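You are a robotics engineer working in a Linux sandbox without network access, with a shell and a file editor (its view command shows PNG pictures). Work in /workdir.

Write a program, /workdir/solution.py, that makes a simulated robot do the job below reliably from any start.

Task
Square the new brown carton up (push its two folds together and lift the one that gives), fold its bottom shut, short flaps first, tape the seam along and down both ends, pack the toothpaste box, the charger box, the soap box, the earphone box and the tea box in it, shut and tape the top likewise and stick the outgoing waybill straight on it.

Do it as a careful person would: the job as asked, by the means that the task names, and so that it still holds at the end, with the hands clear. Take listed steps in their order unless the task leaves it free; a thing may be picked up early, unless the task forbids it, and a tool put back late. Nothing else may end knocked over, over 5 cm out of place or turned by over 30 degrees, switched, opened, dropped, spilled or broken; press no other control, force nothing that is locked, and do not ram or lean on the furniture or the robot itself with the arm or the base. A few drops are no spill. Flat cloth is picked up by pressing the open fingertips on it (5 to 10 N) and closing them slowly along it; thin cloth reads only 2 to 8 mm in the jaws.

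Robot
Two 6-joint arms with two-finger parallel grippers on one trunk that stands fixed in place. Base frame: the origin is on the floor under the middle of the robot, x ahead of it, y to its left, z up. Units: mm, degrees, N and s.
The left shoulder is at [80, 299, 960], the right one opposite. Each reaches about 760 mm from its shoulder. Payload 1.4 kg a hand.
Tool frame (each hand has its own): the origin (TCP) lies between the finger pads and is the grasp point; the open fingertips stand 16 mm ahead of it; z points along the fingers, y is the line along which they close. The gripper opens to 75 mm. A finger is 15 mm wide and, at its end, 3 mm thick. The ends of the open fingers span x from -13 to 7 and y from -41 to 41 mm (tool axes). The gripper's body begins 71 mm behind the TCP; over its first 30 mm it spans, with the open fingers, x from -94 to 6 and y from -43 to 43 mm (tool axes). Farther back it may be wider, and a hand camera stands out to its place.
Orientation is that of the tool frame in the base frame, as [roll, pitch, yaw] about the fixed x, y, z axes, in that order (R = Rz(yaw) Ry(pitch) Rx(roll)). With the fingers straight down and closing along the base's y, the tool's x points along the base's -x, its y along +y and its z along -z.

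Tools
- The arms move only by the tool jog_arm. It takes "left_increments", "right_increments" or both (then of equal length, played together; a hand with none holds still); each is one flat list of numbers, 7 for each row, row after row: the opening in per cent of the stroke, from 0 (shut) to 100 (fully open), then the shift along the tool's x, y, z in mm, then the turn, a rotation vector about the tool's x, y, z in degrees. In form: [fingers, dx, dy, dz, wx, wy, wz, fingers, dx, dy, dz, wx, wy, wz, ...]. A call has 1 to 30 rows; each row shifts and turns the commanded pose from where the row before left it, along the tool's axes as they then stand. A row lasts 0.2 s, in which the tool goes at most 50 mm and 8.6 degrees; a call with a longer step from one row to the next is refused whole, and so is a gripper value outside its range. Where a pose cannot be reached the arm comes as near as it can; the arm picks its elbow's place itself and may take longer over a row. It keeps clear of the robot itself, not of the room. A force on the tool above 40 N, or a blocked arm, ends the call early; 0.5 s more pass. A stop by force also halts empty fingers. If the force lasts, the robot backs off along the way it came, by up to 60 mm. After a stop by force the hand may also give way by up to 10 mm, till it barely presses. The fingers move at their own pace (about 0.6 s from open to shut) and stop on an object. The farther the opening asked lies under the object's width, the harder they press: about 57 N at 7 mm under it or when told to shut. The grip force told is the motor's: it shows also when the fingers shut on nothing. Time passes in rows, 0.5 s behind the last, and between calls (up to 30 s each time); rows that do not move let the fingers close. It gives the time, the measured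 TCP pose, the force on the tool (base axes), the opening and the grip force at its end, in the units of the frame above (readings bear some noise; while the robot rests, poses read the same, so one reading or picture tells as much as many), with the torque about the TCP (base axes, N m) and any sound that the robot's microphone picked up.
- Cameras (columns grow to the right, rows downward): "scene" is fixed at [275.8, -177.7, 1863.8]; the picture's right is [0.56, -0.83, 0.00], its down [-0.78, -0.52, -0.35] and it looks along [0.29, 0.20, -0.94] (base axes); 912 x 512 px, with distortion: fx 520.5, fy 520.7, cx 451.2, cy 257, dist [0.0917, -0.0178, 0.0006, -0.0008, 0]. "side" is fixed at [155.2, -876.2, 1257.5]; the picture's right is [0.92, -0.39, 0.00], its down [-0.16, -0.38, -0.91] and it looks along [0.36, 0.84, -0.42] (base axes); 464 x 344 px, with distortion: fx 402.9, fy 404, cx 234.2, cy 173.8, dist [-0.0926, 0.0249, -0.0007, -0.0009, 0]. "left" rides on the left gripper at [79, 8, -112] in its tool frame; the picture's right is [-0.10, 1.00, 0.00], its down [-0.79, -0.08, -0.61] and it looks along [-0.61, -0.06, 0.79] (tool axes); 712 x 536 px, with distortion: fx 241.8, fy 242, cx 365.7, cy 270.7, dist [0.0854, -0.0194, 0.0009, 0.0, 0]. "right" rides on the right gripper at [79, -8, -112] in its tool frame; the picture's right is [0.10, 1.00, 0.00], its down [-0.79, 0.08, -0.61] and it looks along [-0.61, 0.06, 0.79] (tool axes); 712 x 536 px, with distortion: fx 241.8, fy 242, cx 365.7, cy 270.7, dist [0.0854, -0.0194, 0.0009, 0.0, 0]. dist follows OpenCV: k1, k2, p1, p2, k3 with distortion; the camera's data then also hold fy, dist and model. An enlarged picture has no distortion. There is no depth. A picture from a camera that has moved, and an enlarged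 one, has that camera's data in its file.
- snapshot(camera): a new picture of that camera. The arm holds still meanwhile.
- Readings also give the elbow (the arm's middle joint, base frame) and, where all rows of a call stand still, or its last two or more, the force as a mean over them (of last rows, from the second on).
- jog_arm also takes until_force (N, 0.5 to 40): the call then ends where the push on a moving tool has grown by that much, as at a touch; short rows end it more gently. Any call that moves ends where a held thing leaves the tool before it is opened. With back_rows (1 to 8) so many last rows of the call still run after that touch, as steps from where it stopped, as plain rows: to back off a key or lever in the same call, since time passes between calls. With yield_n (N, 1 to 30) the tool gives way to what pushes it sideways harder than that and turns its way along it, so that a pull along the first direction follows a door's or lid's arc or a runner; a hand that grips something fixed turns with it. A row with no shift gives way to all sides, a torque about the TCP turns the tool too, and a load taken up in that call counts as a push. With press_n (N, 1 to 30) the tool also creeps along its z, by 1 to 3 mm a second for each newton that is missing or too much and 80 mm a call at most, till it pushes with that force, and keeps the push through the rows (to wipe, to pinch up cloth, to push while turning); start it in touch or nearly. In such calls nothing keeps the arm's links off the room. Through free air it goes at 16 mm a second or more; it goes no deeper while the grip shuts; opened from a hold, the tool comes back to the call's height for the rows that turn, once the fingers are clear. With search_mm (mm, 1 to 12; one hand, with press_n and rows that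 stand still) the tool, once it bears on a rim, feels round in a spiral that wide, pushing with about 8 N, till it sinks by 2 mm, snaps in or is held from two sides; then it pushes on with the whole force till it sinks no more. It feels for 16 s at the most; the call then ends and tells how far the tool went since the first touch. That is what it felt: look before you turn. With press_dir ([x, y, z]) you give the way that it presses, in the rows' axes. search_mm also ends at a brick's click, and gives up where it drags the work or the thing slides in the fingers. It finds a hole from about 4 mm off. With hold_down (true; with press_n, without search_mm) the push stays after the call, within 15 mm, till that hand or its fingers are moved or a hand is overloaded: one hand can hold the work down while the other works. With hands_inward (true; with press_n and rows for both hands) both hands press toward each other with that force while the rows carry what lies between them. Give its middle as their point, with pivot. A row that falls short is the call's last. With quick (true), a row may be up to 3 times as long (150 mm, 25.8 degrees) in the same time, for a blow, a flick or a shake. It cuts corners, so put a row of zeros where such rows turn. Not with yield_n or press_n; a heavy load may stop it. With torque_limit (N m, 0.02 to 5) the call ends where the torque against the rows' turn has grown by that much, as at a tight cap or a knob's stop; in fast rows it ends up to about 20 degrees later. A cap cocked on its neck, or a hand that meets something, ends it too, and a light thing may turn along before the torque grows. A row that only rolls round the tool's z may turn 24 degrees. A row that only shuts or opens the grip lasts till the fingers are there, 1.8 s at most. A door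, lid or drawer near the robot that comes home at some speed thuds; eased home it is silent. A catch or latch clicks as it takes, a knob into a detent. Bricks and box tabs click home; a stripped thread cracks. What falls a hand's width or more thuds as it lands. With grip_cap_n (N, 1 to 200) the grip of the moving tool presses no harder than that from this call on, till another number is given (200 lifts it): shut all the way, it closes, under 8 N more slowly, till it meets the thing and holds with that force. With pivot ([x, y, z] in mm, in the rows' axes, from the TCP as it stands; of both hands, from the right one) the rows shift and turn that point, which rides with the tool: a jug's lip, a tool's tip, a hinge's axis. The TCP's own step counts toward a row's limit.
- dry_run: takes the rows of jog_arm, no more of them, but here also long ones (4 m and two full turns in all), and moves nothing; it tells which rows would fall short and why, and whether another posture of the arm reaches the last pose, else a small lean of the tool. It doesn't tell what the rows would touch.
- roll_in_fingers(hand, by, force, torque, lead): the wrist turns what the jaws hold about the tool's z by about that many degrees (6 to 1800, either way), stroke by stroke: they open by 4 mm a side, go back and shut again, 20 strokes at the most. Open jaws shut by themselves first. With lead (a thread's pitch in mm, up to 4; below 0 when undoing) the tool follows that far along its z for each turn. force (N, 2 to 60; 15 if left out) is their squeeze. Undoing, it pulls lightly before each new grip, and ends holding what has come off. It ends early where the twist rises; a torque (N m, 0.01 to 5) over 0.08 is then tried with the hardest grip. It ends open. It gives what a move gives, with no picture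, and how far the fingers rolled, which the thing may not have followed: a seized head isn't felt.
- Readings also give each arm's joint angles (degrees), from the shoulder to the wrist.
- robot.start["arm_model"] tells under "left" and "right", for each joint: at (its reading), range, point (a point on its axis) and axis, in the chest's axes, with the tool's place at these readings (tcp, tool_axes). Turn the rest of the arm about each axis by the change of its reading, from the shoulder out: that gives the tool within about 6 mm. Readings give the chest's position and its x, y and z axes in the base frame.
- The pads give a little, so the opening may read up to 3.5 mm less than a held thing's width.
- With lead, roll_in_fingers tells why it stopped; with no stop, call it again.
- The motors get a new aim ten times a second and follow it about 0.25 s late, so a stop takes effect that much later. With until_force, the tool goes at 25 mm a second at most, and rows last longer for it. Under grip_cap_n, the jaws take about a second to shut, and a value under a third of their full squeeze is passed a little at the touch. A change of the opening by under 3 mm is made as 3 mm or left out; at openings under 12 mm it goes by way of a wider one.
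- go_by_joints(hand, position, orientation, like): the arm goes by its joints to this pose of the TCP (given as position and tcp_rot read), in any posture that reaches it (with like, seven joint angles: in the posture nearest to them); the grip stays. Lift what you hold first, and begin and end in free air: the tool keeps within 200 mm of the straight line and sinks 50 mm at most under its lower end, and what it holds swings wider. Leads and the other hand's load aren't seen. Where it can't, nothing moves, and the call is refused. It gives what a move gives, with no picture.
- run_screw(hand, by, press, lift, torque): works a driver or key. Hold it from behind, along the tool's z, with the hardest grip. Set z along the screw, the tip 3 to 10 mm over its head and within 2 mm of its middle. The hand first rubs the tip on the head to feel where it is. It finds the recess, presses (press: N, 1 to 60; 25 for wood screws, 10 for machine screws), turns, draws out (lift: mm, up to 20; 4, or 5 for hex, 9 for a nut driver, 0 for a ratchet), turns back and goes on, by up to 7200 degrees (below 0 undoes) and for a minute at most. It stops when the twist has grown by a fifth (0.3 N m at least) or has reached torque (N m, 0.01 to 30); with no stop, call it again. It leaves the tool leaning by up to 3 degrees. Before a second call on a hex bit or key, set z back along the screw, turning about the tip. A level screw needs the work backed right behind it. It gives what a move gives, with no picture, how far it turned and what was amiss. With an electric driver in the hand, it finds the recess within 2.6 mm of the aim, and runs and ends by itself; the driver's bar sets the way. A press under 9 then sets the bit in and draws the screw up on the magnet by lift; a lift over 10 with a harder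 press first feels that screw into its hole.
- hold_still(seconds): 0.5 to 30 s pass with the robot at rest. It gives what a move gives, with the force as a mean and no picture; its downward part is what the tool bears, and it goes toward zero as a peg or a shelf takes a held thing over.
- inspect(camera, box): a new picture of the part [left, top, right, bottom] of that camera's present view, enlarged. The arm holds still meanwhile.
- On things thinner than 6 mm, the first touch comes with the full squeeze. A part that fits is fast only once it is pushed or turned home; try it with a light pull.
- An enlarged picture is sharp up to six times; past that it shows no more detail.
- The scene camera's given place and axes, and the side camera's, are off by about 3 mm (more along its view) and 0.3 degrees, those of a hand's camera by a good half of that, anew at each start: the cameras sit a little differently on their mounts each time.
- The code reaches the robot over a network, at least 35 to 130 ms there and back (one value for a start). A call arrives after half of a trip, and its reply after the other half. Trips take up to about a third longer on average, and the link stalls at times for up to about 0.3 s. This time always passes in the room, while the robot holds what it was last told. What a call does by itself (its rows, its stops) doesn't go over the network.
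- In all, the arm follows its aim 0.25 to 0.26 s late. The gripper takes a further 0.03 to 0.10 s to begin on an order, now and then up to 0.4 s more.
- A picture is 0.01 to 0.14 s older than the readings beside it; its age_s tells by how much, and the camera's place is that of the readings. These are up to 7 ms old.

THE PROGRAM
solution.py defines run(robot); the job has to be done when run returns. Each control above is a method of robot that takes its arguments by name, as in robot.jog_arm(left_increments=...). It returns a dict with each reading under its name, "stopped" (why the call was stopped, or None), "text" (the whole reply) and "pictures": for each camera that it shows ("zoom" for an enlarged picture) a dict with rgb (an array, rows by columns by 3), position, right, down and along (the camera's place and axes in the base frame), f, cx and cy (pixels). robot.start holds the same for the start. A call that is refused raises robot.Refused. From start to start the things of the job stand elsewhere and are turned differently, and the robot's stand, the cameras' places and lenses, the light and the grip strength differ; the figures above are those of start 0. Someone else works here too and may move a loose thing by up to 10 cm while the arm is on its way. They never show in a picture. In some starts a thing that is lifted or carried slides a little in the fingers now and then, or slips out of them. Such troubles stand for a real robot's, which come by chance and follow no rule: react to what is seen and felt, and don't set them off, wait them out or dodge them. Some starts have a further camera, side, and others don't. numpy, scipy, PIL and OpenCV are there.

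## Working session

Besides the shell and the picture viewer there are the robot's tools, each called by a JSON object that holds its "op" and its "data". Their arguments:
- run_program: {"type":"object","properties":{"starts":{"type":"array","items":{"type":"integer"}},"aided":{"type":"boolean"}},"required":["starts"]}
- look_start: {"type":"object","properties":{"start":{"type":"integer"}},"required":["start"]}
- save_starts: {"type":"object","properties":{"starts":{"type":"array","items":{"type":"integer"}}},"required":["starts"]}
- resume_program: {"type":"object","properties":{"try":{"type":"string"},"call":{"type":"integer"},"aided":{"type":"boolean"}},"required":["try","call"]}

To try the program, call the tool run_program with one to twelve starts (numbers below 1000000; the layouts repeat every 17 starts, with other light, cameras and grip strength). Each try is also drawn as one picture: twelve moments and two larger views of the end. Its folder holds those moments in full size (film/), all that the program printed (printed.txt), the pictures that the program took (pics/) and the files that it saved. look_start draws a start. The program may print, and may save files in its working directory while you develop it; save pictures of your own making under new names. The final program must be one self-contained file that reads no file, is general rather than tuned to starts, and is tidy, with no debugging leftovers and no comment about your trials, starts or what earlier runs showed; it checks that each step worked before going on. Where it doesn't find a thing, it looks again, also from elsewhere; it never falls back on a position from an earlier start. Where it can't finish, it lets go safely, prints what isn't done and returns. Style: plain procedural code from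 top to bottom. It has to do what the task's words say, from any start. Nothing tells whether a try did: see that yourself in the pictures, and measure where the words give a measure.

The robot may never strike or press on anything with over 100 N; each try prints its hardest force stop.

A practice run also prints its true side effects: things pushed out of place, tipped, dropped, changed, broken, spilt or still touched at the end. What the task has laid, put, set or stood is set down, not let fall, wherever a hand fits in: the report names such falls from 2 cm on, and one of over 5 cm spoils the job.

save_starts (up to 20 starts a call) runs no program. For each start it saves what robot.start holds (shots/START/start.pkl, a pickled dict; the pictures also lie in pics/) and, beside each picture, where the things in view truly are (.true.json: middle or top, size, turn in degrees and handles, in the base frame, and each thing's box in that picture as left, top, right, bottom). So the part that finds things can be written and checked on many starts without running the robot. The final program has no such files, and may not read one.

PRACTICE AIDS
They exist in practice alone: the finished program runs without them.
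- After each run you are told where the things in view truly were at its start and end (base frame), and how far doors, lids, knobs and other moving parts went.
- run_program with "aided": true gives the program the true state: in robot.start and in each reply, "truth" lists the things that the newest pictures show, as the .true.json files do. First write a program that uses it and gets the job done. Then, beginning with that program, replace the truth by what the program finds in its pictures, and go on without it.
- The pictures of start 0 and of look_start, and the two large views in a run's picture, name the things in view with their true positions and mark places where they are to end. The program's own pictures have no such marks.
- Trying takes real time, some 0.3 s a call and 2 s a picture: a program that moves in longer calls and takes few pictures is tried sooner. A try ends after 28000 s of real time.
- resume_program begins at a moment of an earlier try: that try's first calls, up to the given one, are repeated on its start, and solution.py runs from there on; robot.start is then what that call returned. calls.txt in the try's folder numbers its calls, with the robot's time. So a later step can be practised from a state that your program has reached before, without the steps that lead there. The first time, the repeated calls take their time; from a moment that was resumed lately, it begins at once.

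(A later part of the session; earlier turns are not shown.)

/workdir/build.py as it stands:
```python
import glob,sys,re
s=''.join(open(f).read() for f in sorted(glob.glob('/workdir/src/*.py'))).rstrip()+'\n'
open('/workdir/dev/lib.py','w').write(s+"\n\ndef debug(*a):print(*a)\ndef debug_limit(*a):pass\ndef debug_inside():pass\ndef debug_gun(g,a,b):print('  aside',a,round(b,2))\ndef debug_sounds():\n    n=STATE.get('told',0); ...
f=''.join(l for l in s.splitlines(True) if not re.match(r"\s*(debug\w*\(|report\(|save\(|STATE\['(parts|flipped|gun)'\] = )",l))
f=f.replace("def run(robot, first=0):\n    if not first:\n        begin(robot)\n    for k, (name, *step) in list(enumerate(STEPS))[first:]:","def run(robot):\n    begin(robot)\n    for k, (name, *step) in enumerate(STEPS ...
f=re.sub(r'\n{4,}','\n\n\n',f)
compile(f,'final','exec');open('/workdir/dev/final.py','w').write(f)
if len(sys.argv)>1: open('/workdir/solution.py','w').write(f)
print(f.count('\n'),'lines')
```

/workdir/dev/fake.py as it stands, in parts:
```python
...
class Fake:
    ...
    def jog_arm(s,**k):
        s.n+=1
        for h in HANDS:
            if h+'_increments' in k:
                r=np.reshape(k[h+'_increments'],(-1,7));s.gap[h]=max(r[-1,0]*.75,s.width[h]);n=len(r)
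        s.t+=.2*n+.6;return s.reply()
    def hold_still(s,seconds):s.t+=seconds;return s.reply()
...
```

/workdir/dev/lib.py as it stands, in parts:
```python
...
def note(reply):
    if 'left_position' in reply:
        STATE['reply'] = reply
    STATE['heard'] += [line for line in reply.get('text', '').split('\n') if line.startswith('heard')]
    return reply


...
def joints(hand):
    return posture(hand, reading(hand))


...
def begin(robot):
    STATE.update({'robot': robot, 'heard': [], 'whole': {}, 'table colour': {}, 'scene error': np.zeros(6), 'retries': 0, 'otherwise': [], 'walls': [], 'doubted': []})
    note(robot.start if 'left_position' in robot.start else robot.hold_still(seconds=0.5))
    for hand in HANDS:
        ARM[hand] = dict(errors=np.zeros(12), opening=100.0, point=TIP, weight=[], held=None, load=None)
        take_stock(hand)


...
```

View /workdir/view/m.png

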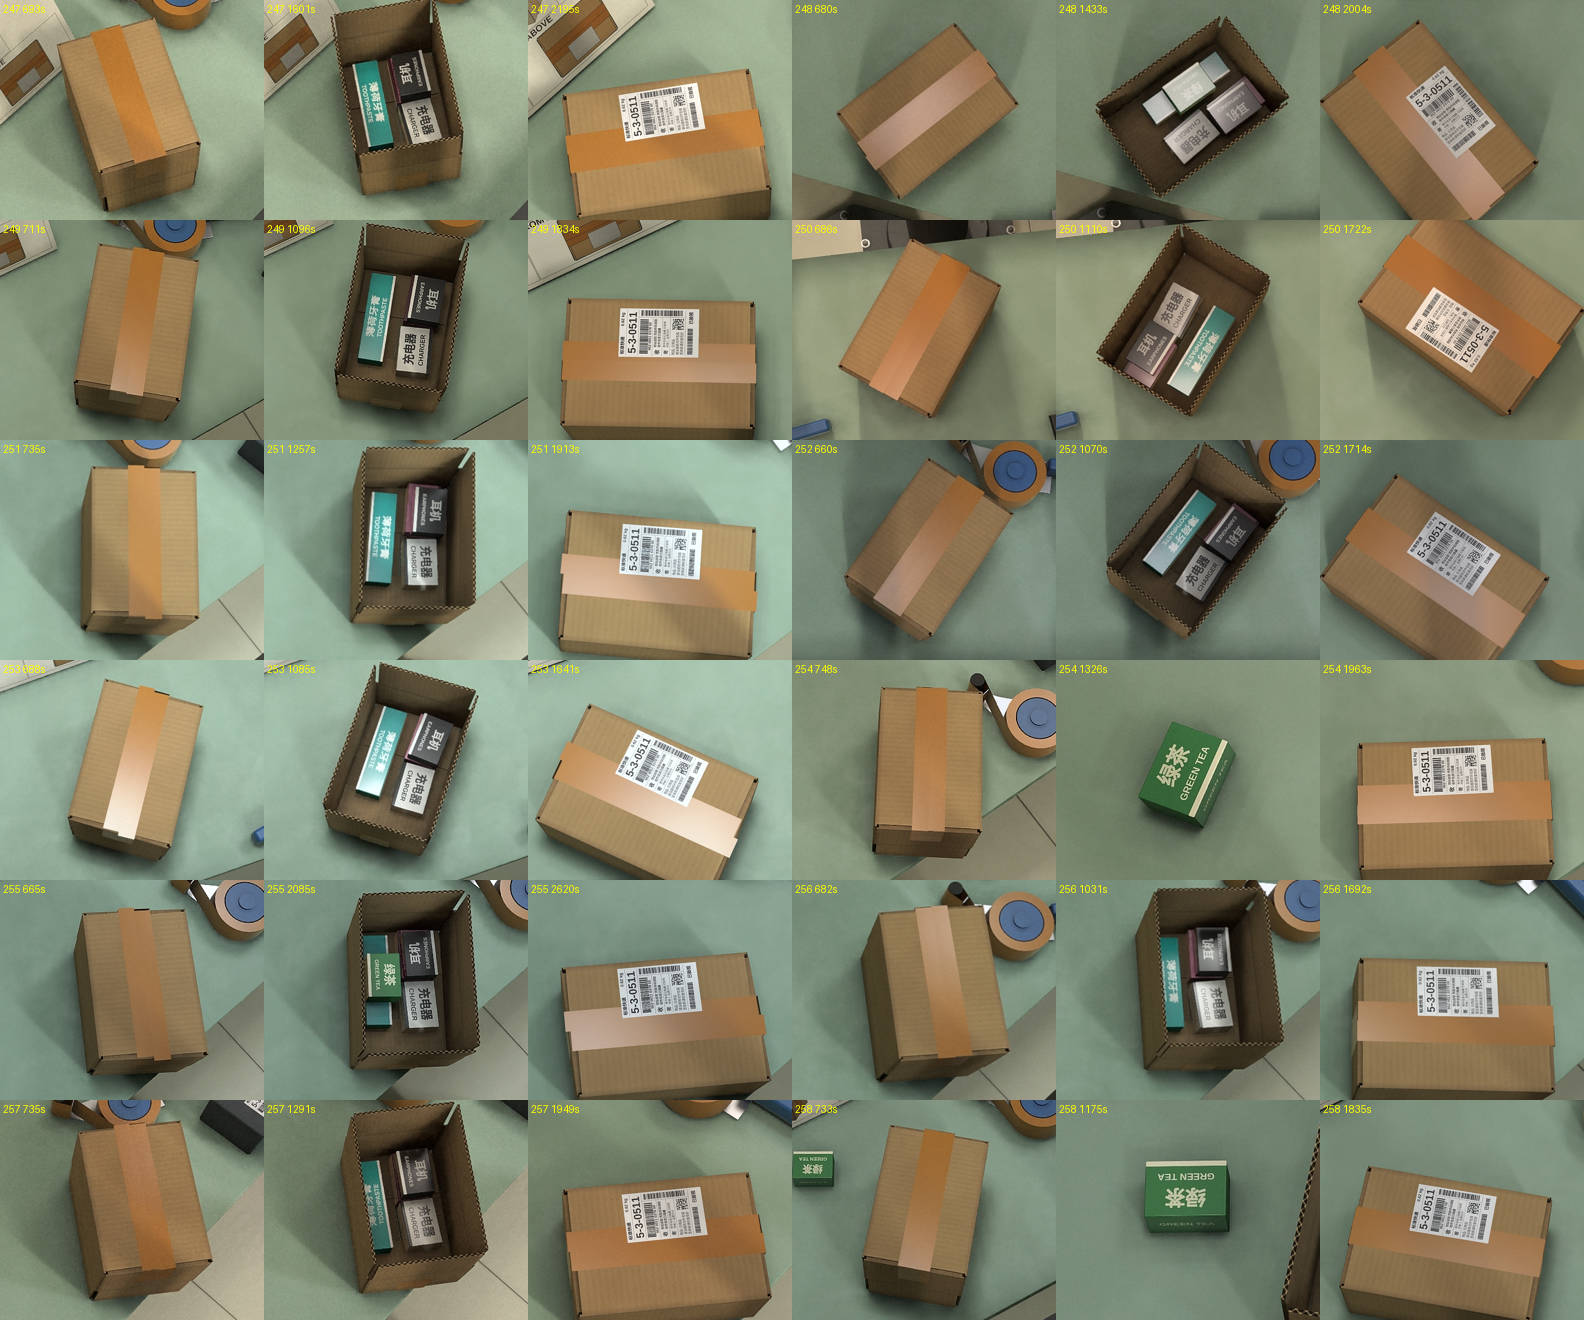

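```bash
cd /workdir && cp full.py solution.py && python build.py && cat full.py
```

```text
2630 lines
import sys; sys.path.insert(0,'/workdir/dev')
from aid import *
def run(robot):
    quiet(robot,lambda:lib.run(robot))
```

{"op": "run_program", "data": {"starts": [255,247,248], "aided": true}}

```text
start 255: the program ran to its end; ended at 1353 s after 1086 calls; force stops 0; side effects: none; picture: runs/171_start255/film.png
truly, at the start (base frame, mm): new brown carton middle [505.0, 99.0, 752.0], turned -68.0 degrees; toothpaste box middle [484.0, 305.0, 767.0], turned -7.0 degrees; new brown carton inside top [463.0, 82.0, 828.0], turned -68.0 degrees; charger box middle [617.0, 342.0, 767.0], turned -9.0 degrees; soap box middle [493.0, 398.0, 765.0], turned 154.0 degrees; earphone box middle [725.0, 379.0, 764.0], turned 6.0 degrees; tea box middle [676.0, 196.0, 770.0], turned 105.0 degrees; outgoing waybill middle [545.0, -448.0, 825.0], turned -69.0 degrees; new brown carton left bottom flap middle [413.0, 100.0, 758.0], turned to 0.0 degrees (shut 90.0, open 0.0); new brown carton front bottom flap middle [422.0, 66.0, 752.0], turned to 0.0 degrees (shut 90.0, open 0.0); new brown carton left wall middle [492.0, 131.0, 758.0], turned to 2.0 degrees (shut 90.0, open 0.0); new brown carton back bottom flap middle [478.0, -74.0, 761.0], turned to 0.0 degrees (shut 90.0, open 0.0); new brown carton right bottom flap middle [495.0, -105.0, 754.0], turned to -0.0 degrees (shut 90.0, open 0.0); new brown carton left top flap middle [571.0, 163.0, 758.0], turned to 0.0 degrees (shut 90.0, open 0.0); new brown carton back wall middle [560.0, -41.0, 761.0], turned to 178.0 degrees (shut 90.0, open 0.0); new brown carton front top flap middle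 [587.0, 132.0, 752.0], turned to 0.0 degrees (shut 90.0, open 0.0)
truly, at the end (base frame, mm): new brown carton middle [389.0, -96.0, 876.0], turned -32.0 degrees; toothpaste box middle [484.0, 305.0, 767.0], turned -7.0 degrees; new brown carton inside top [430.0, -31.0, 921.0], turned -32.0 degrees; charger box middle [617.0, 342.0, 767.0], turned -9.0 degrees; soap box middle [493.0, 398.0, 765.0], turned 154.0 degrees; earphone box middle [725.0, 379.0, 764.0], turned 6.0 degrees; tea box middle [676.0, 196.0, 770.0], turned 105.0 degrees; outgoing waybill middle [545.0, -448.0, 825.0], turned -69.0 degrees; door lever middle [189.0, 572.0, 1021.0], turned to -0.0 degrees (shut 0.0, open 40.0); new brown carton front bottom flap middle [409.0, -63.0, 927.0], turned to 90.3 degrees (shut 90.0, open 0.0); blue tape gun middle [450.0, -338.0, 779.0], turned 52.0 degrees; new brown carton left wall middle [337.0, 28.0, 876.0], turned to 88.3 degrees (shut 90.0, open 0.0); new brown carton front top flap middle [390.0, -95.0, 788.0], turned to 1.4 degrees (shut 90.0, open 0.0); new brown carton left bottom flap middle [369.0, 6.0, 923.0], turned to 90.6 degrees (shut 90.0, open 0.0); new brown carton right bottom flap middle [495.0, -70.0, 923.0], turned to 90.0 degrees (shut 90.0, open 0.0); new brown carton left top flap middle [337.0, 27.0, 792.0], turned to 0.8 degrees (shut 90.0, open 0.0)
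truly, parts that move: new brown carton left bottom flap turns from 90 (shut) to 0 (open) degrees: 0 at the start, 0 to 150.8 on the way, 90.6 at the end; new brown carton front bottom flap turns from 90 (shut) to 0 (open) degrees: 0 at the start, 0 to 90.4 on the way, 90.3 at the end; new brown carton left wall turns from 90 (shut) to 0 (open) degrees: 2 at the start, 2 to 102.7 on the way, 88.3 at the end; new brown carton back bottom flap turns from 90 (shut) to 0 (open) degrees: 0 at the start, -12 to 90.4 on the way, 90.3 at the end; new brown carton right bottom flap turns from 90 (shut) to 0 (open) degrees: -0 at the start, -0.1 to 136.4 on the way, 90 at the end; new brown carton left top flap turns from 90 (shut) to 0 (open) degrees: 0 at the start, 0 to 4.9 on the way, 0.8 at the end; new brown carton back wall turns from 90 (shut) to 0 (open) degrees: 178 at the start, 45 to 178 on the way, 91.7 at the end; new brown carton front top flap turns from 90 (shut) to 0 (open) degrees: 0 at the start, -0.1 to 1.5 on the way, 1.4 at the end
STEP 8 tape the bottom | cuts 6 retries 6 | Stopped: the tape does not run from end to end.

start 247: the program ran to its end; ended at 1819 s after 1573 calls; force stops 0; side effects: none; picture: runs/171_start247/film.png
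truly, at the start (base frame, mm): new brown carton middle [302.0, 110.0, 752.0], turned -77.0 degrees; toothpaste box middle [207.0, 385.0, 767.0], turned 70.0 degrees; new brown carton inside top [259.0, 100.0, 828.0], turned -77.0 degrees; charger box middle [523.0, 171.0, 767.0], turned -101.0 degrees; soap box middle [308.0, 459.0, 765.0], turned -104.0 degrees; earphone box middle [311.0, 332.0, 764.0], turned 179.0 degrees; tea box middle [420.0, 348.0, 770.0], turned 105.0 degrees; outgoing waybill middle [217.0, -445.0, 825.0], turned -86.0 degrees; new brown carton back bottom flap middle [249.0, -56.0, 761.0], turned to 0.0 degrees (shut 90.0, open 0.0); new brown carton back wall middle [335.0, -36.0, 761.0], turned to 178.0 degrees (shut 90.0, open 0.0); new brown carton right bottom flap middle [260.0, -89.0, 754.0], turned to -0.0 degrees (shut 90.0, open 0.0); new brown carton right wall middle [343.0, -71.0, 754.0], turned to 2.0 degrees (shut 90.0, open 0.0); new brown carton front bottom flap middle [216.0, 90.0, 752.0], turned to 0.0 degrees (shut 90.0, open 0.0); new brown carton back top flap middle [422.0, -17.0, 761.0], turned to 0.0 degrees (shut 90.0, open 0.0); new brown carton left bottom flap middle [212.0, 126.0, 758.0], turned to 0.0 degrees (shut 90.0, open 0.0); new brown carton left wall middle [295.0, 144.0, 758.0], turned to 2.0 degrees (shut 90.0, open 0.0)
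truly, at the end (base frame, mm): new brown carton middle [481.0, -8.0, 802.0], turned -127.0 degrees; earphone box middle [364.0, 20.0, 802.0], turned -128.0 degrees; tea box middle [437.0, 4.0, 811.0], turned -125.0 degrees; outgoing waybill middle [449.0, 14.0, 855.0], turned -37.0 degrees; label feeder middle [253.0, -442.0, 787.0], turned -86.0 degrees; blue tape gun middle [334.0, -271.0, 779.0], turned 0.0 degrees; new brown carton back wall middle [358.0, 85.0, 802.0], turned to 90.2 degrees (shut 90.0, open 0.0); new brown carton back top flap middle [388.0, 62.0, 853.0], turned to 89.6 degrees (shut 90.0, open 0.0); new brown carton right wall middle [352.0, -51.0, 802.0], turned to 89.8 degrees (shut 90.0, open 0.0); new brown carton right top flap middle [375.0, -20.0, 849.0], turned to 90.0 degrees (shut 90.0, open 0.0); new brown carton left top flap middle [464.0, 97.0, 849.0], turned to 90.9 degrees (shut 90.0, open 0.0); new brown carton left wall middle [487.0, 128.0, 802.0], turned to 89.8 degrees (shut 90.0, open 0.0); new brown carton right bottom flap middle [375.0, -20.0, 755.0], turned to 89.7 degrees (shut 90.0, open 0.0); new brown carton front top flap middle [450.0, 15.0, 853.0], turned to 90.3 degrees (shut 90.0, open 0.0); folded orange t-shirt middle [348.0, -633.0, 781.0], turned -89.0 degrees; folded orange t-shirt middle [341.0, -628.0, 760.0], turned -91.0 degrees
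truly, parts that move: new brown carton back bottom flap turns from 90 (shut) to 0 (open) degrees: 0 at the start, -12.3 to 90.4 on the way, 90 at the end; new brown carton back wall turns from 90 (shut) to 0 (open) degrees: 178 at the start, 45 to 178 on the way, 90.2 at the end; new brown carton right bottom flap turns from 90 (shut) to 0 (open) degrees: -0 at the start, -0.4 to 141.7 on the way, 89.7 at the end; new brown carton right wall turns from 90 (shut) to 0 (open) degrees: 2 at the start, 2 to 135 on the way, 89.8 at the end; new brown carton front bottom flap turns from 90 (shut) to 0 (open) degrees: 0 at the start, -0.4 to 90.4 on the way, 90 at the end; new brown carton back top flap turns from 90 (shut) to 0 (open) degrees: 0 at the start, -6.2 to 90.4 on the way, 89.6 at the end; new brown carton left bottom flap turns from 90 (shut) to 0 (open) degrees: 0 at the start, 0 to 150.1 on the way, 89.7 at the end; new brown carton left wall turns from 90 (shut) to 0 (open) degrees: 2 at the start, 2 to 104 on the way, 89.8 at the end
STEP 23 have the waybill straight | cuts 0 retries 4 | Done.

start 248: the program ran to its end; ended at 2585 s after 2117 calls; force stops 1, the hardest at 40 N; side effects: none; picture: runs/171_start248/film.png
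truly, at the start (base frame, mm): new brown carton middle [478.0, 118.0, 752.0], turned -89.0 degrees; toothpaste box middle [331.0, 329.0, 767.0], turned -89.0 degrees; new brown carton inside top [433.0, 118.0, 828.0], turned -89.0 degrees; charger box middle [673.0, 205.0, 767.0], turned 64.0 degrees; soap box middle [715.0, 365.0, 765.0], turned 126.0 degrees; earphone box middle [451.0, 366.0, 764.0], turned -98.0 degrees; tea box middle [541.0, 412.0, 770.0], turned -83.0 degrees; outgoing waybill middle [457.0, -440.0, 825.0], turned -91.0 degrees; new brown carton back bottom flap middle [391.0, -33.0, 761.0], turned to 0.0 degrees (shut 90.0, open 0.0); new brown carton right bottom flap middle [395.0, -68.0, 754.0], turned to -0.0 degrees (shut 90.0, open 0.0); new brown carton left bottom flap middle [392.0, 152.0, 758.0], turned to 0.0 degrees (shut 90.0, open 0.0); new brown carton front bottom flap middle [389.0, 117.0, 752.0], turned to 0.0 degrees (shut 90.0, open 0.0); new brown carton back wall middle [480.0, -31.0, 761.0], turned to 178.0 degrees (shut 90.0, open 0.0); new brown carton right wall middle [480.0, -67.0, 754.0], turned to 2.0 degrees (shut 90.0, open 0.0); new brown carton left wall middle [477.0, 154.0, 758.0], turned to 2.0 degrees (shut 90.0, open 0.0); door lever middle [139.0, 572.0, 1021.0], turned to -0.0 degrees (shut 0.0, open 40.0)
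truly, at the end (base frame, mm): new brown carton middle [482.0, -7.0, 802.0], turned -126.0 degrees; earphone box middle [358.0, 7.0, 801.0], turned 55.0 degrees; tea box middle [430.0, 0.0, 811.0], turned 56.0 degrees; outgoing waybill middle [449.0, 18.0, 855.0], turned -35.0 degrees; door lever middle [139.0, 572.0, 1021.0], turned to -0.0 degrees (shut 0.0, open 40.0); new brown carton back wall middle [358.0, 84.0, 802.0], turned to 90.0 degrees (shut 90.0, open 0.0); new brown carton back top flap middle [389.0, 61.0, 853.0], turned to 89.7 degrees (shut 90.0, open 0.0); new brown carton right wall middle [354.0, -52.0, 802.0], turned to 90.0 degrees (shut 90.0, open 0.0); new brown carton right top flap middle [377.0, -21.0, 849.0], turned to 90.0 degrees (shut 90.0, open 0.0); new brown carton left top flap middle [463.0, 98.0, 849.0], turned to 90.6 degrees (shut 90.0, open 0.0); blue tape gun middle [474.0, -269.0, 779.0], turned 7.0 degrees; new brown carton left wall middle [486.0, 129.0, 802.0], turned to 90.0 degrees (shut 90.0, open 0.0); label feeder middle [493.0, -441.0, 787.0], turned -91.0 degrees; new brown carton front top flap middle [451.0, 15.0, 853.0], turned to 90.3 degrees (shut 90.0, open 0.0); new brown carton right bottom flap middle [377.0, -21.0, 755.0], turned to 89.7 degrees (shut 90.0, open 0.0); door middle [-150.0, 572.0, 999.0], turned to 0.0 degrees (shut 0.0, open 100.0)
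truly, parts that move: new brown carton back bottom flap turns from 90 (shut) to 0 (open) degrees: 0 at the start, -10.5 to 90.4 on the way, 90 at the end; new brown carton right bottom flap turns from 90 (shut) to 0 (open) degrees: -0 at the start, -0.3 to 139 on the way, 89.7 at the end; new brown carton left bottom flap turns from 90 (shut) to 0 (open) degrees: 0 at the start, -0.2 to 149.6 on the way, 89.7 at the end; new brown carton front bottom flap turns from 90 (shut) to 0 (open) degrees: 0 at the start, -0.3 to 90.4 on the way, 90 at the end; new brown carton back wall turns from 90 (shut) to 0 (open) degrees: 178 at the start, 45 to 178 on the way, 90 at the end; new brown carton right wall turns from 90 (shut) to 0 (open) degrees: 2 at the start, 2 to 135 on the way, 90 at the end; new brown carton left wall turns from 90 (shut) to 0 (open) degrees: 2 at the start, 2 to 106.8 on the way, 90 at the end; door lever turns from 0 (shut) to 40 (open) degrees: -0 at the start, -0 to -0 on the way, -0 at the end
STEP 23 have the waybill straight | cuts 2 retries 7 | Done.
```

```bash
cd /workdir && cp cand_170.py solution.py; for f in runs/171_*/log.txt; do echo "== $f"; awk '/^STEP/{s=$0} /again|cut short|^slide|stance/{print substr(s,1,12), substr($0,1,120)}' $f; tail -2 $f; done
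```

```text
== runs/171_start247/log.txt
STEP 11 pack slide 44 -99 [  7. -80.]
STEP 13 pack again lower 7
STEP 13 pack again lower 10
STEP 14 pack again lower 2
STEP 15 pack again pick
saved s24 at 1818.6
Done.
== runs/171_start248/log.txt
STEP 8 tape  again: the tape does not run from end to end
STEP 8 tape  again: the tape does not run from end to end
STEP 8 tape  again: the tape does not run from end to end
STEP 8 tape  again: the tape does not run from end to end
STEP 12 pack slide 68 68 [-63. -49.]
STEP 12 pack again lower 2
STEP 13 pack slide 68 56 [-70.  39.]
STEP 13 pack slide 67 19 [ -9. -44.]
STEP 20 put  again pick
STEP 20 put  cut short: 43 stopped in row 7 (right hand): the held thing left the tool; the commanded pose is now the measured one
STEP 20 put  again: stopped in row 7 (right hand): the held thing left the tool; the commanded pose is now the measured one
STEP 21 lay  cut short: 10 stopped in row 2 (right hand): the force on the tool passed its limit at 40 N (the readings are from after
saved s24 at 2584.3
Done.
== runs/171_start255/log.txt
STEP 8 tape  cut short: 431 stopped in row 30 (right hand): the arm was blocked; the commanded pose is now the measured one
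STEP 8 tape  again: stopped in row 30 (right hand): the arm was blocked; the commanded pose is now the measured one
STEP 8 tape  cut short: 25 stopped in row 2 (right hand): the arm was blocked; the commanded pose is now the measured one
STEP 8 tape  cut short: 26 stopped in row 3 (right hand): the arm was blocked; the commanded pose is now the measured one
STEP 8 tape  again: the tape does not run from end to end
STEP 8 tape  cut short: 62 ['left hand out of reach, approached as far as the arm can: row 2 (row 2: the arm would meet the other arm
STEP 8 tape  again: an arm does not get where it should
STEP 8 tape  cut short: 15 stopped in row 6 (right hand): the arm was blocked; the commanded pose is now the measured one
STEP 8 tape  cut short: 6 ['left hand out of reach, approached as far as the arm can: row 10 (row 10: joint 4 at its end (1 is at the
STEP 8 tape  again: the tape does not run from end to end
STEP 8 tape  again pick
STEP 8 tape  again: the tape does not run from end to end
again: the tape does not run from end to end
Stopped: the tape does not run from end to end. Not done: tape the bottom; lay the carton on its side; stand it on its bottom; pack the toothpaste box; pack the charger box; pack the soap box; pack the earphone box; pack the tea box; fold the left top flap; fold the right top flap; fold the long top flaps; tape the top; put the tape gun back; lay the waybill on; rub the waybill down; have the waybill straight
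```

```bash
cd /workdir && cat src/j_tape.py; sed -n '/STEP 8/,$p' runs/171_start255/log.txt | cut -c1-150 | head -90
```

```text
# ---------------------------------------------------------------- taping

ROLLER = np.array([230.0, -34, 28])
TAIL = 43      # the tape goes this far down the ends; from top and bottom it then nearly meets
TAPE_WAY = [(-160, -TAIL, 0), (-125, 0, 0), (-100, 12, 3), (-30, 12, 20), (40, 12, 35), (110, 12, 50), (137, -10, 54), (126, -TAIL, 54), (200, 15, 30)]


def gun_grip(slant, reverse):
    """On the handle, as near to the roll as the fingers' sloping backs allow."""
    along = 42 if reverse else min(42, 23 + slant)
    return pose([along, 0, 25 if reverse else 30], rot(Y, -slant) @ lean(spin=180 * reverse))


def carrying_grip(*places):
    slants = range(40, 0, -5)
    scores = rate('right', [[up @ T @ gun_grip(slant, False) for T in places for up in (np.eye(4), shift(z=85))] for slant in slants],
                  surroundings('gun'), 60)
    return gun_grip(choose('take the gun', slants, np.minimum(scores, 12)), False)


def gun_at(s, z, tilt):
    """The gun with its roller at s along the seam and z over the lid, its handle tilted forward from upright."""
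    return STATE['carton']['pose'] @ placed([s, 0, z + LID], rot(Y, tilt) @ np.array([-Z, -X, Y]).T, ROLLER)


def gun_stand():
    """A free place where the gun can be put with one grip and taken with the reverse one, which taping needs."""
    site = work_site()
    box = [block([*site[:2] - [10, 8], TABLE], site[2], [LENGTH + 50, WIDTH + 50, 320])]
    feeder = bulk('feeder', THINGS['feeder'])
    places = [pose([x, y, TABLE], rot(Z, yaw)) for x in range(220, 561, 10) for y in range(-480, -139, 20)
              for yaw in (*range(-110, -39, 10), *range(40, 111, 10))]
    scores = np.full(len(places), 20.0)
    for grip, later in ((carrying_grip(THINGS['gun']), []), (gun_grip(0, True), box), (gun_grip(20, True), box)):
        scores = np.minimum(scores, rate('right', [[T @ grip, shift(z=85) @ T @ grip] for T in places], surroundings('gun') + later, 60))
    for k in np.flatnonzero(scores > -2):
        blocks = bulk('gun', places[k])
        x, y, _ = corners(blocks).reshape(-1, 3).T
        fingers_room = [(xf(places[k], 42 * X), places[k][:3, :3], np.array([50, 70, 0]))]
        scores[k] = min(scores[k], apart(blocks, box + feeder), 5 + apart(fingers_room, feeder[1:]) / 3,
                        x.min() - STATE['front'] + 45, y.min() - THINGS['feeder'][1, 3] + 80)
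        scores[k] += 0.1 * min(apart(blocks, box), 60)
    return choose('turn the gun', places, scores)


def move_gun(goal):
    grip = pick('right', 'gun', lambda: carrying_grip(THINGS['gun'], goal), 75)
    put('right', 'gun', goal, grip)


def take_gun():
    """Takes the gun from its stand in the reverse grip."""
    def best_grip():
        grips = [gun_grip(slant, True) for slant in range(0, 26, 5)]
        return choose('hold the gun', grips, np.minimum(
            rate('right', [[THINGS['gun'] @ grip] for grip in grips], surroundings('gun'), 60) + 15,
            rate('right', [[gun_at(*at) @ grip for at in TAPE_WAY] for grip in grips], ROOM + STATE['walls'], 22)))

    if STATE['retries'] and change(THINGS['gun'], STATE['stand']) > 20:
        move_gun(STATE['stand'])
    grip = pick('right', 'gun', best_grip, 75)
    ARM['right']['point'] = xf(inv(grip), ROLLER)
    return grip


def hold_seam():
    """Presses both long flaps shut with the left hand's open fingers."""
    C = STATE['carton']['pose']

    def above(tilt, height):
        return C @ placed([45, 0, LID + 5 + height], lean(180, tilt), TIP)

    tilts = (30, 35, 40, 45)
    tilt = choose('hold the seam', tilts, rate('left', [[above(t, 0), above(t, 60)] for t in tilts], surroundings('carton'), 55) + np.array(tilts) / 2)
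    travel('left', above(tilt, 60), surroundings(), 70)
    settle('left')
    if carton_moved():
        return hold_seam()
    follow(8, left=[above(tilt, 35), (above(tilt, 15), -9 * Z), (above(tilt, 0), -18 * Z)])
    STATE['carton'] = with_folds(STATE['carton'], (2, 3), 90)
    report('held')


def hold_lid(grip):
    """Moves the left hand to the lid's far edge, out of the gun's way, and holds the carton down there."""
    C = STATE['carton']['pose']
    other = as_obstacle('right', posture('right', np.array([gun_at(*at) @ grip for at in TAPE_WAY[3:]])), 22, ARM['right']['held'])
    places = [C @ placed([s, -66, LID + 3], lean(towards, tilt, spin), TIP) for s in (-20, 20, 60)
              for towards in range(60, 151, 15) for tilt in (25, 35, 45) for spin in range(-180, 180, 30)]
    T = choose('hold the lid', places, rate('left', [[T, shift(z=45) @ T] for T in places], surroundings('carton'), 0, None, other))
    follow(10, left=[ARM['left']['aim'], lifted('left', 14), lifted('left', 50, pose(40 * C[:3, 0]) @ ARM['left']['aim'])])
    travel('left', shift(z=45) @ T, surroundings(), 0)
    settle('left')
    follow(8, left=[T, (T, -14 * Z)])


def seen_aside(grip):
    """How far aside of where the grip should have it the scene camera sees the orange band on the gun's roll and roller, and how clearly."""
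    G = where('right') @ inv(grip)
    view = look('scene', xf(G, [170, 0, 28]), 140)
    facing = heading(xf(inv(G), view_pose(view)[:3, 3]) - ROLLER)
    lines = np.array([middle + radius * rot(Z, facing + angle) @ X for middle, radius in (([*SHAPES['gun'][1]['at'], 28], 54), (ROLLER, 12))
                      for angle in range(-50, 51, 10)])
    warmth = sample(view, np.clip(tint(view)[0] - tint(view)[1], 0, 1.1), xf(G, lines[:, None] + np.arange(-66, 67)[:, None] * Z))
    steps = cv2.blur(warmth[:, 4:] - warmth[:, :-4], (3, 1))
    band = np.sqrt(np.maximum(steps[:, :-48], 0) * np.maximum(-steps[:, 48:], 0)).mean(0)
    debug_gun(grip, np.argmax(band) - 40, band.max())
    return np.argmax(band) - 40, band.max()


def lay_tape(grip):
    """Rolls the tape up the right end, along the seam and down the left end, and cuts it. It sticks only right on the seam."""
    C = STATE['carton']['pose']

    def roll(s, z, tilt, inward=0, down=0, gain=0.7):
        force = C[:3, :3] @ [inward, 0, -down]
        ARM['right']['point'] = xf(inv(grip), ROLLER)
        follow(8, 3, right=(gun_at(s, z, tilt) @ grip, force), left=(ARM['left']['aim'], ARM['left']['force'] * Z - 0.5 * force * [1, 1, 0]))
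        trim('right', unit(force) if force.any() else None, gain)
        s, side, z = xf(inv(C) @ where('right'), ARM['right']['point'])
        debug('  roll', np.round([s, side, z - LID]), round(tilt), *debug_sounds())
        return s, z - LID

    def give_up(why):
        roll(-165, -TAIL, 0, gain=0)
        follow(10, left=[ARM['left']['aim'], lifted('left', 60)])
        STATE['carton'] = with_folds(STATE['carton'], (2, 3), 53)
        fail(why)

    travel('right', gun_at(-165, -TAIL, 0) @ grip, surroundings())
    settle('right')
    aside, clear = seen_aside(grip)
    if (clear < 0.13 or abs(aside) > 16) and STATE['retries'] < 3:
        give_up('the gun has slid in the fingers')
    grip, start = shift(z=-aside * (clear > 0.08)) @ grip, len(STATE['heard'])
    for s, push in ((-150, 0), (-140, 0), (-125, 2), (-123, 5), (-121, 6.5), (-119, 8)):
        wall = roll(s, -TAIL, 0, push)[0]
        if push >= 5 and heard('rip', start):
            break
    else:
        give_up('the tape does not stick')
    for z, push in ((-28, 5), (-14, 4), (0, 2.5), (8, 2), (14, 2), (20, 2), (26, 2)):
        s, height = roll(wall, z, 0, push, gain=0.5)
        if s > wall + 7:
            break
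    s = max(s, wall + 20)
    roll(s, height, 2, gain=0)
    roll(s + 3, 15, 3, down=4, gain=0.5)
    top = roll(s + 6, 15, 4, down=8, gain=0.5)[1]
    for s in np.arange(s + 26, -29, 22):
        top = roll(s, top, (s + 115) / 5, down=8)[1]
    report('first part')
    hold_lid(grip)
    for k, s in enumerate(np.linspace(s, 95, 6)[1:]):
        if k % 2 == 0:
            aside, clear = seen_aside(grip)
            grip = shift(z=-aside * (clear > 0.18)) @ grip
        top = roll(s, top, (s + 115) / 4.3, down=8)[1]
    report('second part')
    save('edge')
    roll(108, top, 52, down=5, gain=0.5)
    roll(114, top, 52, down=1, gain=0.3)
    for s, z in ((128, 0), (138, -12), (138, -27), (129, -29)):
        roll(s, top + z, 54, gain=0.4)
    end = len(STATE['heard'])
    roll(125, top - 29, 54, -2, gain=0.4)
    wall = roll(124, top - 29, 54, -5, gain=0.4)[0]
    for z in (-39, -48, -TAIL - 10, -TAIL - 10, -TAIL - 10):
        wall, height = roll(wall, top + z, 54, -5, gain=0.6)
        if height < top - TAIL - 7:
            break
    report('far wall')
    whole = heard('rip', end) and not heard('snap', start) and height < top - TAIL
    relax('right')
    for at in ((wall + 8, height + 3, 54), (150, -35, 45), (185, -15, 35), (200, 15, 30), (200, 50, 30)):
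        roll(*at, gain=0)
    follow(10, left=[ARM['left']['aim'], lifted('left', 60)])
    report('cut')
    if not whole:
        fail('the tape does not run from end to end')


def tape_seam():
    grip = take_gun()
    hold_seam()
    STATE['gun'] = grip
    save('gun')
    lay_tape(grip)
    park('left')
    put('right', 'gun', STATE['stand'], grip)
    park('right')
    find_carton(corner=3)
    report('taped')
STEP 8 tape the bottom
  near gun 0.58 [ 8. -7.] 0
hold the gun 42 1
  near gun 0.46 [1. 1.] 0
  alike 0.94 832.0
  alike 0.87 600.0
  gap 21.8 [-0.1  0.8 -0.5]
hold the seam 70 45
  outline 160 0.78
held th 88.1 [444 -36 875] az 146 xz 0 Z [  0   0 100] fl [91 90 90 90] [ -9   8 -12] [ 2  0 -1] give 121 19
saved gun at 550.0
  aside -13 0.22 | seen y -14 true roll -9 roller -17
  roll [-151.   -0.  -41.] 0
  roll [-142.    0.  -41.] 0
  roll [-122.    1.  -43.] 0  rip
  roll [-119.    0.  -42.] 0
  roll [-118.    1.  -30.] 0  rip
  roll [-119.    1.  -17.] 0  rip
  roll [-120.   -0.    1.] 0
  roll [-107.   -2.   13.] 0
  roll [-96.  -2.  15.] 2
  roll [-96.  -0.  13.] 3  rip
  roll [-94.   1.  11.] 4
  roll [-80.   1.  12.] 8  rip
  roll [-50.   1.  12.] 13  rip
first part th 88.2 [444 -37 875] az 146 xz 0 Z [  0   0 100] fl [91 90 90 90] [ -9   7 -12] [-2 -1  0] give 121 37
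hold the lid 41 712
  aside 1 0.2 | seen y 2 true roll 7 roller 0
  roll [-22.   1.  12.] 22  rip
  roll [ 7.  1. 12.] 28  rip
  aside 8 0.13 | seen y 9 true roll 7 roller -1
  roll [34.  1. 12.] 35  rip
  roll [64.  0. 10.] 42  rip
  aside 7 0.15 | seen y 7 true roll 4 roller -3
  roll [93.  1. 10.] 49  rip
second part th 88.2 [444 -37 875] az 146 xz 0 Z [  0   0 100] fl [91 90 90 90] [-2  1 -2] [ 1 -2  0] give 74 42
saved edge at 600.4
  roll [110.  -3.  12.] 52  rip
  roll [122.  -6.  13.] 52
  roll [137.  -1.   4.] 54
  roll [145.  -2.  -5.] 54
  roll [143.  -1. -19.] 54
  roll [131.  -2. -20.] 54
  roll [129.  -1. -17.] 54
  roll [127.  -0. -18.] 54  rip
  roll [127.  -2. -23.] 54
  roll [127.  -2. -33.] 54
  roll [127.  -1. -40.] 54  rip
  roll [127.  -1. -40.] 54
  roll [127.  -0. -42.] 54
far wall th 88.2 [444 -37 875] az 146 xz 0 Z [  0   0 100] fl [91 90 90 90] [-3  1 -2] [0 0 1] give 81 30
  roll [135.   2. -48.] 54
  roll [150.   4. -41.] 45
  roll [185.   3. -22.] 35
  roll [200.   5.   9.] 30
  roll [201.   3.  42.] 30  snap
cut th 88.2 [444 -37 875] az 146 xz 0 Z [  0   0 100] fl [91 90 90 90] [-2 -1 -1] [-2 -2 -7] give 10 44
cut short: 431 stopped in row 30 (right hand): the arm was blocked; the commanded pose is now the measured one
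again: stopped in row 30 (right hand): the arm was blocked; the commanded pose is now the measured one
cut short: 25 stopped in row 2 (right hand): the arm was blocked; the commanded pose is now the measured one
cut short: 26 stopped in row 3 (right hand): the arm was blocked; the commanded pose is now the measured one
  found [438. -43.] 145.6 88.0 [90. 90. 90. 90.  0.  0.  0.  0.] 0.88
rest th 88.2 [444 -38 875] az 146 xz 0 Z [  0   0 100] fl [91 90 90 90] [ 1  1 -1] [ 24  15 -12] give 3 31
  near gun 0.64 [36. 25.] -2
hold the gun 40 5
  near gun 0.4 [5. 7.] 0
  alike 0.89 561.0
  alike 0.89 586.0
  gap 21.8 [ 6.2 -3.   2. ]
hold the seam 70 45
  outline 160 0.76
held th 88.2 [444 -38 875] az 146 xz 0 Z [  0   0 100] fl [91 90 90 90] [-15  13 -12] [ -5 -13  -4] give 116 38
saved gun at 696.0
  aside 5 0.29 | seen y -0 true roll -6 roller -6
  roll [-162.   -7.  -37.] 0
  roll [-149.   -6.  -41.] 0
  roll [-123.   -6.  -40.] 0
  roll [-121.   -5.  -39.] 0  rip
  roll [-120.   -0.  -31.] 0
  roll [-115.    1.   -5.] 0  rip
  roll [-97.   6.   1.] 0
  roll [-109.   -4.    2.] 2
  roll [-105.   10.    1.] 3  rip
  roll [-102.   11.   -0.] 4
  roll [-89.  -5.  -2.] 9  rip
  roll [-61.  -5.  -1.] 13  rip
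first part th 88.2 [444 -38 875] az 146 xz 0 Z [  0   0 100] fl [91 90 90 90] [-14  12 -11] [12 -3  0] give 117 72
hold the lid 34 675
  aside 2 0.24 | seen y -3 true roll -8 roller -7
  roll [-32.  -1.  -1.] 22  rip, rip
```

```bash
cd /workdir && sed -n '/STEP 8/,/STEP 9/p' runs/171_start248/log.txt | grep -i "tape\|again\|found" | cut -c1-150; grep -n -B6 -A3 CUT runs/171_start255/trace.txt | head -40 | cut -c1-170
```

```text
STEP 8 tape the bottom
again: the tape does not run from end to end
  found [429. -44.] 144.4 89.6 [90. 90. 90. 90.  0.  0.  0.  0.] 0.99
again: the tape does not run from end to end
  found [429. -45.] 144.5 89.6 [90. 90. 90. 90.  0.  0.  0.  0.] 0.98
again: the tape does not run from end to end
  found [429. -46.] 144.7 89.8 [90. 90. 90. 90.  0.  0.  0.  0.] 0.99
again: the tape does not run from end to end
  found [429. -47.] 144.8 89.8 [90. 90. 90. 90.  0.  0.  0.  0.] 0.99
  found [429. -48.] 144.9 89.8 [90. 90. 90. 90.  0.  0.  0.  0.] 1.0
taped th 90.1 [433 -44 875] az 145 xz 0 Z [  0   0 100] fl [91 90 90 90] [-1 -2  1] [-3 -3  0] give 5 4
275-616.1 follow<roll<lay_tape r at [312  39 889] off [-2 -4 -6] give 40 F [-1  4 -8] gap 21.8 dq [ 0 -2 -2 -4  0 -2] | l at [423  46 931] off [-2  0 -2] give 74 F [-2  1
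276-617.7 follow<roll<lay_tape r at [284  60 908] off [-2 -3 -7] give 42 F [-1  0 -7] gap 21.8 dq [ 0 -2 -2 -4  0 -1] | l at [423  46 931] off [-2  0 -2] give 74 F [-3  0
277-619.3 follow<roll<lay_tape r at [270  67 939] off [-3 -4 -6] give 43 F [ 0  3 -4] gap 21.8 dq [ 0 -2 -2 -5  0 -1] | l at [423  46 931] off [-2  0 -2] give 74 F [-3  1
278-620.9 follow<roll<lay_tape r at [271  69 972] off [-2 -2 -8] give 45 F [ 0  0 -6] gap 21.8 dq [ 0 -2 -2 -4  1 -1] | l at [423  46 931] off [-2  0 -2] give 74 F [-2  0
279-624.1 follow<lay_tape<tape_seam l at [424  45 992] off [-2 -1 -1] give 10 F [-1 -1 -3] gap 0.0 dq [ 0 -1 -1  1  1  0]
280-626.8 travel<park<tape_seam l at [200 299 994] off [-3 -1  0] give 4 F [ 3 -1  2] gap 0.0 dq [-1  0  0  0  1 -1]
281:634.4 travel<put<tape_seam r at [ 661   10 1104] off [0 0 0] give 0 F [-1  0 -2] gap 21.8 dq [0 0 0 0 0 0] CUT
282:635.9 follow<recover<attempt l at [201 295 994] off [0 0 0] give 0 F [ 0  1 -1] gap 0.0 dq [0 0 0 0 0 0] | r at [ 658    9 1078] off [0 0 0] give 0 F [ 1  1 -2] gap 2
283-637.3 follow<back_off<recover r at [ 631   11 1120] off [ 5 -2 29] give 25 F [ 7  2 -3] gap 21.8 dq [ 0 -2 -1  0  0  1]
284:639.0 follow<back_off<recover r at [ 619    8 1092] off [0 0 0] give 0 F [ 0  0 -2] gap 21.8 dq [0 0 0 0 0 0] CUT
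285-639.8 travel<park<recover l at [203 301 993] off [ 0  1 -1] give 4 F [-1 -2 -1] gap 0.0 dq [ 0  0 -1  0  1  0]
286-644.3 travel<put<recover r at [ 557 -270  843] off [36 19 17] give 35 F [ 2  0 -2] gap 21.8 dq [-4 -3  0  7  3 -4]
287-645.1 settle<put<recover r at [ 533 -288  832] off [12  1  6] give 39 F [ 0  1 -5] gap 21.8 dq [-3 -4 -1  8  4 -5]
--
436-909.8 follow<roll<lay_tape r at [ 541 -112  946] off [ 20 -12   3] give 7 F [10  1  1] gap 21.8 dq [ 1  1 -4  5  1 -5] | l at [387  -6 924] off [-15  13 -11] give 117
437-910.8 follow<roll<lay_tape r at [ 535 -124  926] off [ 16 -25 -19] give 8 F [10  1  1] gap 21.8 dq [ 1  1 -3  7  0 -4] | l at [387  -6 924] off [-15  13 -11] give 117
438-911.8 follow<roll<lay_tape r at [ 526 -134  902] off [  9 -36 -43] give 25 F [ 0 -2 -6] gap 21.8 dq [ 1  1 -3  9 -2 -2] | l at [387  -6 924] off [-15  13 -11] give 11
439-913.8 follow<roll<lay_tape r at [ 529 -125  864] off [ 29 -39 -38] give 48 F [ 8 -3 -1] gap 21.8 dq [ 2 -1  0  9 -5  2] | l at [387  -6 924] off [-15  13 -11] give 11
440-915.9 follow<roll<lay_tape r at [ 538 -117  857] off [ 56 -43  -7] give 96 F [11 -5  0] gap 21.8 dq [  3  -1   3  13 -11   5] | l at [387  -6 924] off [-15  13 -11] g
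441-917.5 follow<roll<lay_tape r at [ 534 -117  873] off [ 70 -55  16] give 114 F [18 -5 -1] gap 22.1 dq [  5  -3   2  14 -16  10] | l at [384  -4 924] off [-17  15 -11] 
442:918.8 follow<hold_lid<lay_tape l at [385  -6 926] off [0 0 0] give 0 F [-6  5 21] gap 51.9 dq [0 0 0 0 0 0] CUT
443:921.3 follow<recover<attempt l at [393 -13 938] off [0 0 0] give 0 F [-1  1  1] gap 52.1 dq [0 0 0 0 0 0] | r at [ 534 -119  859] off [0 0 0] give 0 F [ 1 -1 -1] gap 
444-922.9 fingers<back_off<recover l at [392 -12 937] off [-1  1 -1] give 1 F [0 1 1] gap 71.1 dq [0 0 0 0 0 0]
445-924.3 follow<back_off<recover l at [368   6 951] off [ -5   5 -12] give 11 F [ 3 -2  1] gap 71.1 dq [ 0 -2  1 -1  1  1]
446-925.5 follow<back_off<recover l at [369   5 978] off [ -4   4 -10] give 18 F [ 1  1 -2] gap 71.1 dq [ 0 -2  0 -2  1  1]
```

```bash
cd /workdir && awk '/STEP 8/{p=1} /STEP 9/{p=0} p' runs/171_start248/log.txt | awk '/saved edge/{q=1;printf "\n"} q&&/roll/{printf "%s | ",substr($0,8)} /^cut th/{q=0}' | cut -c1-900; echo; awk '/STEP 8/{p=1} /STEP 9/{p=0} p' runs/171_start248/log.txt | grep "snap\|hold the gun\|aside" | cut -c1-80 | tr '\n' ';'; awk '$2>620 && $2<642' runs/171_start255/calls.txt
```

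```text
[123.  -2.   2.] 52  rip | [122.  -6.   7.] 52 | [129.  -4.  12.] 54 | [139.  -3.   0.] 54 | [137.  -0. -15.] 54 | [128.  -1. -16.] 54 | [122.   2. -15.] 54 | [119.   2. -14.] 54  rip | [118.  -3. -21.] 54 | [119.  -4. -30.] 54 | [119.  -3. -38.] 54  rip | [119.  -3. -39.] 54 | [129.   2. -40.] 54 | [154.   2. -40.] 45 | [188.   2. -20.] 35 | [205.   2.   9.] 30  snap | [204.   2.  43.] 30 | 
[124.  -0.  -2.] 52 | [120.  -7.   9.] 52  rip | [129.  -3.  11.] 54 | [138.  -3.   2.] 54 | [137.  -1. -13.] 54 | [129.  -2. -14.] 54 | [121.   1. -13.] 54 | [119.   1. -13.] 54 | [119.  -3. -21.] 54  rip | [119.  -4. -32.] 54 | [119.  -3. -38.] 54  rip | [120.  -3. -40.] 54 | [130.   0. -39.] 54 | [156.   3. -40.] 45 | [189.   4. -21.] 35 | [204.   3.   9.] 30  snap | [204.   3.  43.] 30 | 
[124.  -1.  -3.] 52  rip | [121.  -6.   6.] 52 | [128.  -4.  11.] 54 | [139.  -3.   0.] 54 | [139.  -2. -15.] 54 | [129.  -2. -14.] 54 | [121.   1. -15.] 54 | [118.   1. -14.] 54 | [118.  -3. -19.] 54  rip | [118.  -4. -33.] 54 | [119.  -4. -40.] 54  rip | [129.   4. -44.] 54 | [154.   3. -41.] 45 | [188.   4. -21.] 35 | [204.   5.   8.] 30  snap | [204.   5.  44.] 30 | 
[123.  -2.  -1.] 52 | [120.  -5.   7.] 52 | [130.  -3.  10.] 54 | [138.  -2.   1.] 54 | [138.  -2. -15.] 54 | [129.  -2. -13.] 54 | [121.   2. -15.] 54 | [119.   2. -14.] 54  rip | [119.  -3. -21.] 54 | [119.  -3. -32.] 54 | [119.  -3. -39.] 54  rip | [129.   6. -45.] 54 | [153.   6. -41.] 45 | [187.   7. -22.] 35 | [203.   6.   8.] 30  snap | [203.   5.  43.] 30 | 
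[109.  -2.  16.] 52  rip | [121.  -4.  13.] 52 | [137.  -4.  10.] 54 | [144.  -3.   1.] 54 | [141.   1. -15.] 54 | [132.  -3. -13.] 54 | [125.   0. -12.] 54  rip | [122.   1. -12.] 54 | [123.  -2. -20.] 54  rip | [123.  -3. -32.] 54 | [123.  -3. -37.] 54 | [133.   3. -41.] 54 | [152.   6. -44.] 45 | [187.   6. -24.] 35 | [202.   6.   5.] 30 | [201.   6.  40.] 30  snap | 

hold the gun 38 0;  aside -5 0.34 | seen y -5 true roll -8 roller -10;  aside 30 0.22 | seen y 31 true roll 1 roller -1;  aside -27 0.21 | seen y -28 true roll -29 roller -32;  roll [49. -1. 12.] 37  snap, rip;  aside 0 0.23 | seen y 2 true roll -0 roller -1;  roll [205.   2.   9.] 30  snap;hold the gun 40 0;  aside -6 0.36 | seen y -7 true roll -10 roller -14;  aside 32 0.27 | seen y 34 true roll 2 roller -0;  aside -27 0.2 | seen y -28 true roll -31 roller -34;  roll [48. -1. 12.] 37  snap, rip;  aside 1 0.24 | seen y 2 true roll -2 roller -4;  roll [204.   3.   9.] 30  snap;hold the gun 36 0;  aside -5 0.36 | seen y -5 true roll -9 roller -11;  aside 32 0.26 | seen y 33 true roll -1 roller -5;  aside -28 0.21 | seen y -29 true roll -32 roller -36;  roll [49. -1. 11.] 37  snap, rip;  aside 1 0.23 | seen y 2 true roll -3 roller -5;  roll [204.   5.   8.] 30  snap;hold the gun 38 0;  aside -6 0.34 | seen y -7 true roll -10 roller -13;  aside 34 0.2 | seen y 35 true roll 2 roller 0;  aside -30 0.21 | seen y -31 true roll -32 roller -35;  roll [51. -1. 12.] 37  snap, rip;  aside 1 0.25 | seen y 3 true roll -1 roller -1;  roll [203.   6.   8.] 30  snap;hold the gun 39 0;  aside -19 0.33 | seen y -20 true roll -16 roller -27;  aside 11 0.23 | seen y 13 true roll 8 roller -2;  aside 1 0.17 | seen y -0 true roll -3 roller -15;  aside 2 0.2 | seen y 1 true roll -3 roller -13;  roll [201.   6.  40.] 30  snap;514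 620.9 s jog_arm
515 624.1 s jog_arm
516 624.2 s snapshot
517 624.3 s snapshot
518 626.8 s jog_arm
519 634.4 s jog_arm
520 635.9 s jog_arm
521 637.3 s jog_arm
522 639.0 s jog_arm
523 639.8 s jog_arm
```

```bash
cd /workdir && python - <<'EOF'
import glob,re,numpy as np
R=[]
for f in glob.glob('runs/1[5-7]*/log.txt'):
    mid=False
    for l in open(f):
        if l.startswith('saved gun'):mid=False
        if l.startswith('hold the lid'):mid=True;k=0
        m=re.match(r'\s+aside (-?\d+) ([\d.]+) \| seen y (-?\d+) true roll (-?\d+) roller (-?\d+)',l)
        if m and mid:R.append((*map(float,m.groups()),k,f));k+=1
A=np.array([r[:6] for r in R]);print(len(A))
print('aside hist',np.histogram(A[A[:,1]>0.18,0],[-41,-20,-14,-10,-6,6,10,14,20,41]))
for r in R:
    if abs(r[0])>12 and r[1]>0.16:print(r)
EOF
cat > solution.py <<'EOF'
import sys; sys.path.insert(0,'/workdir/dev')
from aid import *
def run(robot):
    s=robot.start
    print(s['text'][:900])
    begin(robot)
    print(s['right_joint angles'],joints('right').round(1))
    r=robot.hold_still(seconds=2);note(r);print(r['right_joint angles'],joints('right').round(1),r['right_position'],r['right_elbow'])
    r=robot.jog_arm(right_increments=[0,0,0,0,0,0,0]*3);note(r);print(r['right_joint angles'],joints('right').round(1),r['right_position'],r['stopped'])
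EOF
```

```text
231
aside hist (array([  5,   0,   0,   0, 149,   0,   2,   0,   5]), array([-41, -20, -14, -10,  -6,   6,  10,  14,  20,  41]))
(30.0, 0.22, 31.0, 1.0, -1.0, 0, 'runs/171_start248/log.txt')
(-27.0, 0.21, -28.0, -29.0, -32.0, 1, 'runs/171_start248/log.txt')
(32.0, 0.27, 34.0, 2.0, -0.0, 0, 'runs/171_start248/log.txt')
(-27.0, 0.2, -28.0, -31.0, -34.0, 1, 'runs/171_start248/log.txt')
(32.0, 0.26, 33.0, -1.0, -5.0, 0, 'runs/171_start248/log.txt')
(-28.0, 0.21, -29.0, -32.0, -36.0, 1, 'runs/171_start248/log.txt')
(34.0, 0.2, 35.0, 2.0, 0.0, 0, 'runs/171_start248/log.txt')
(-30.0, 0.21, -31.0, -32.0, -35.0, 1, 'runs/171_start248/log.txt')
(31.0, 0.26, 32.0, -2.0, -3.0, 0, 'runs/165_start1121/log.txt')
(-30.0, 0.24, -31.0, -34.0, -36.0, 1, 'runs/165_start1121/log.txt')
```

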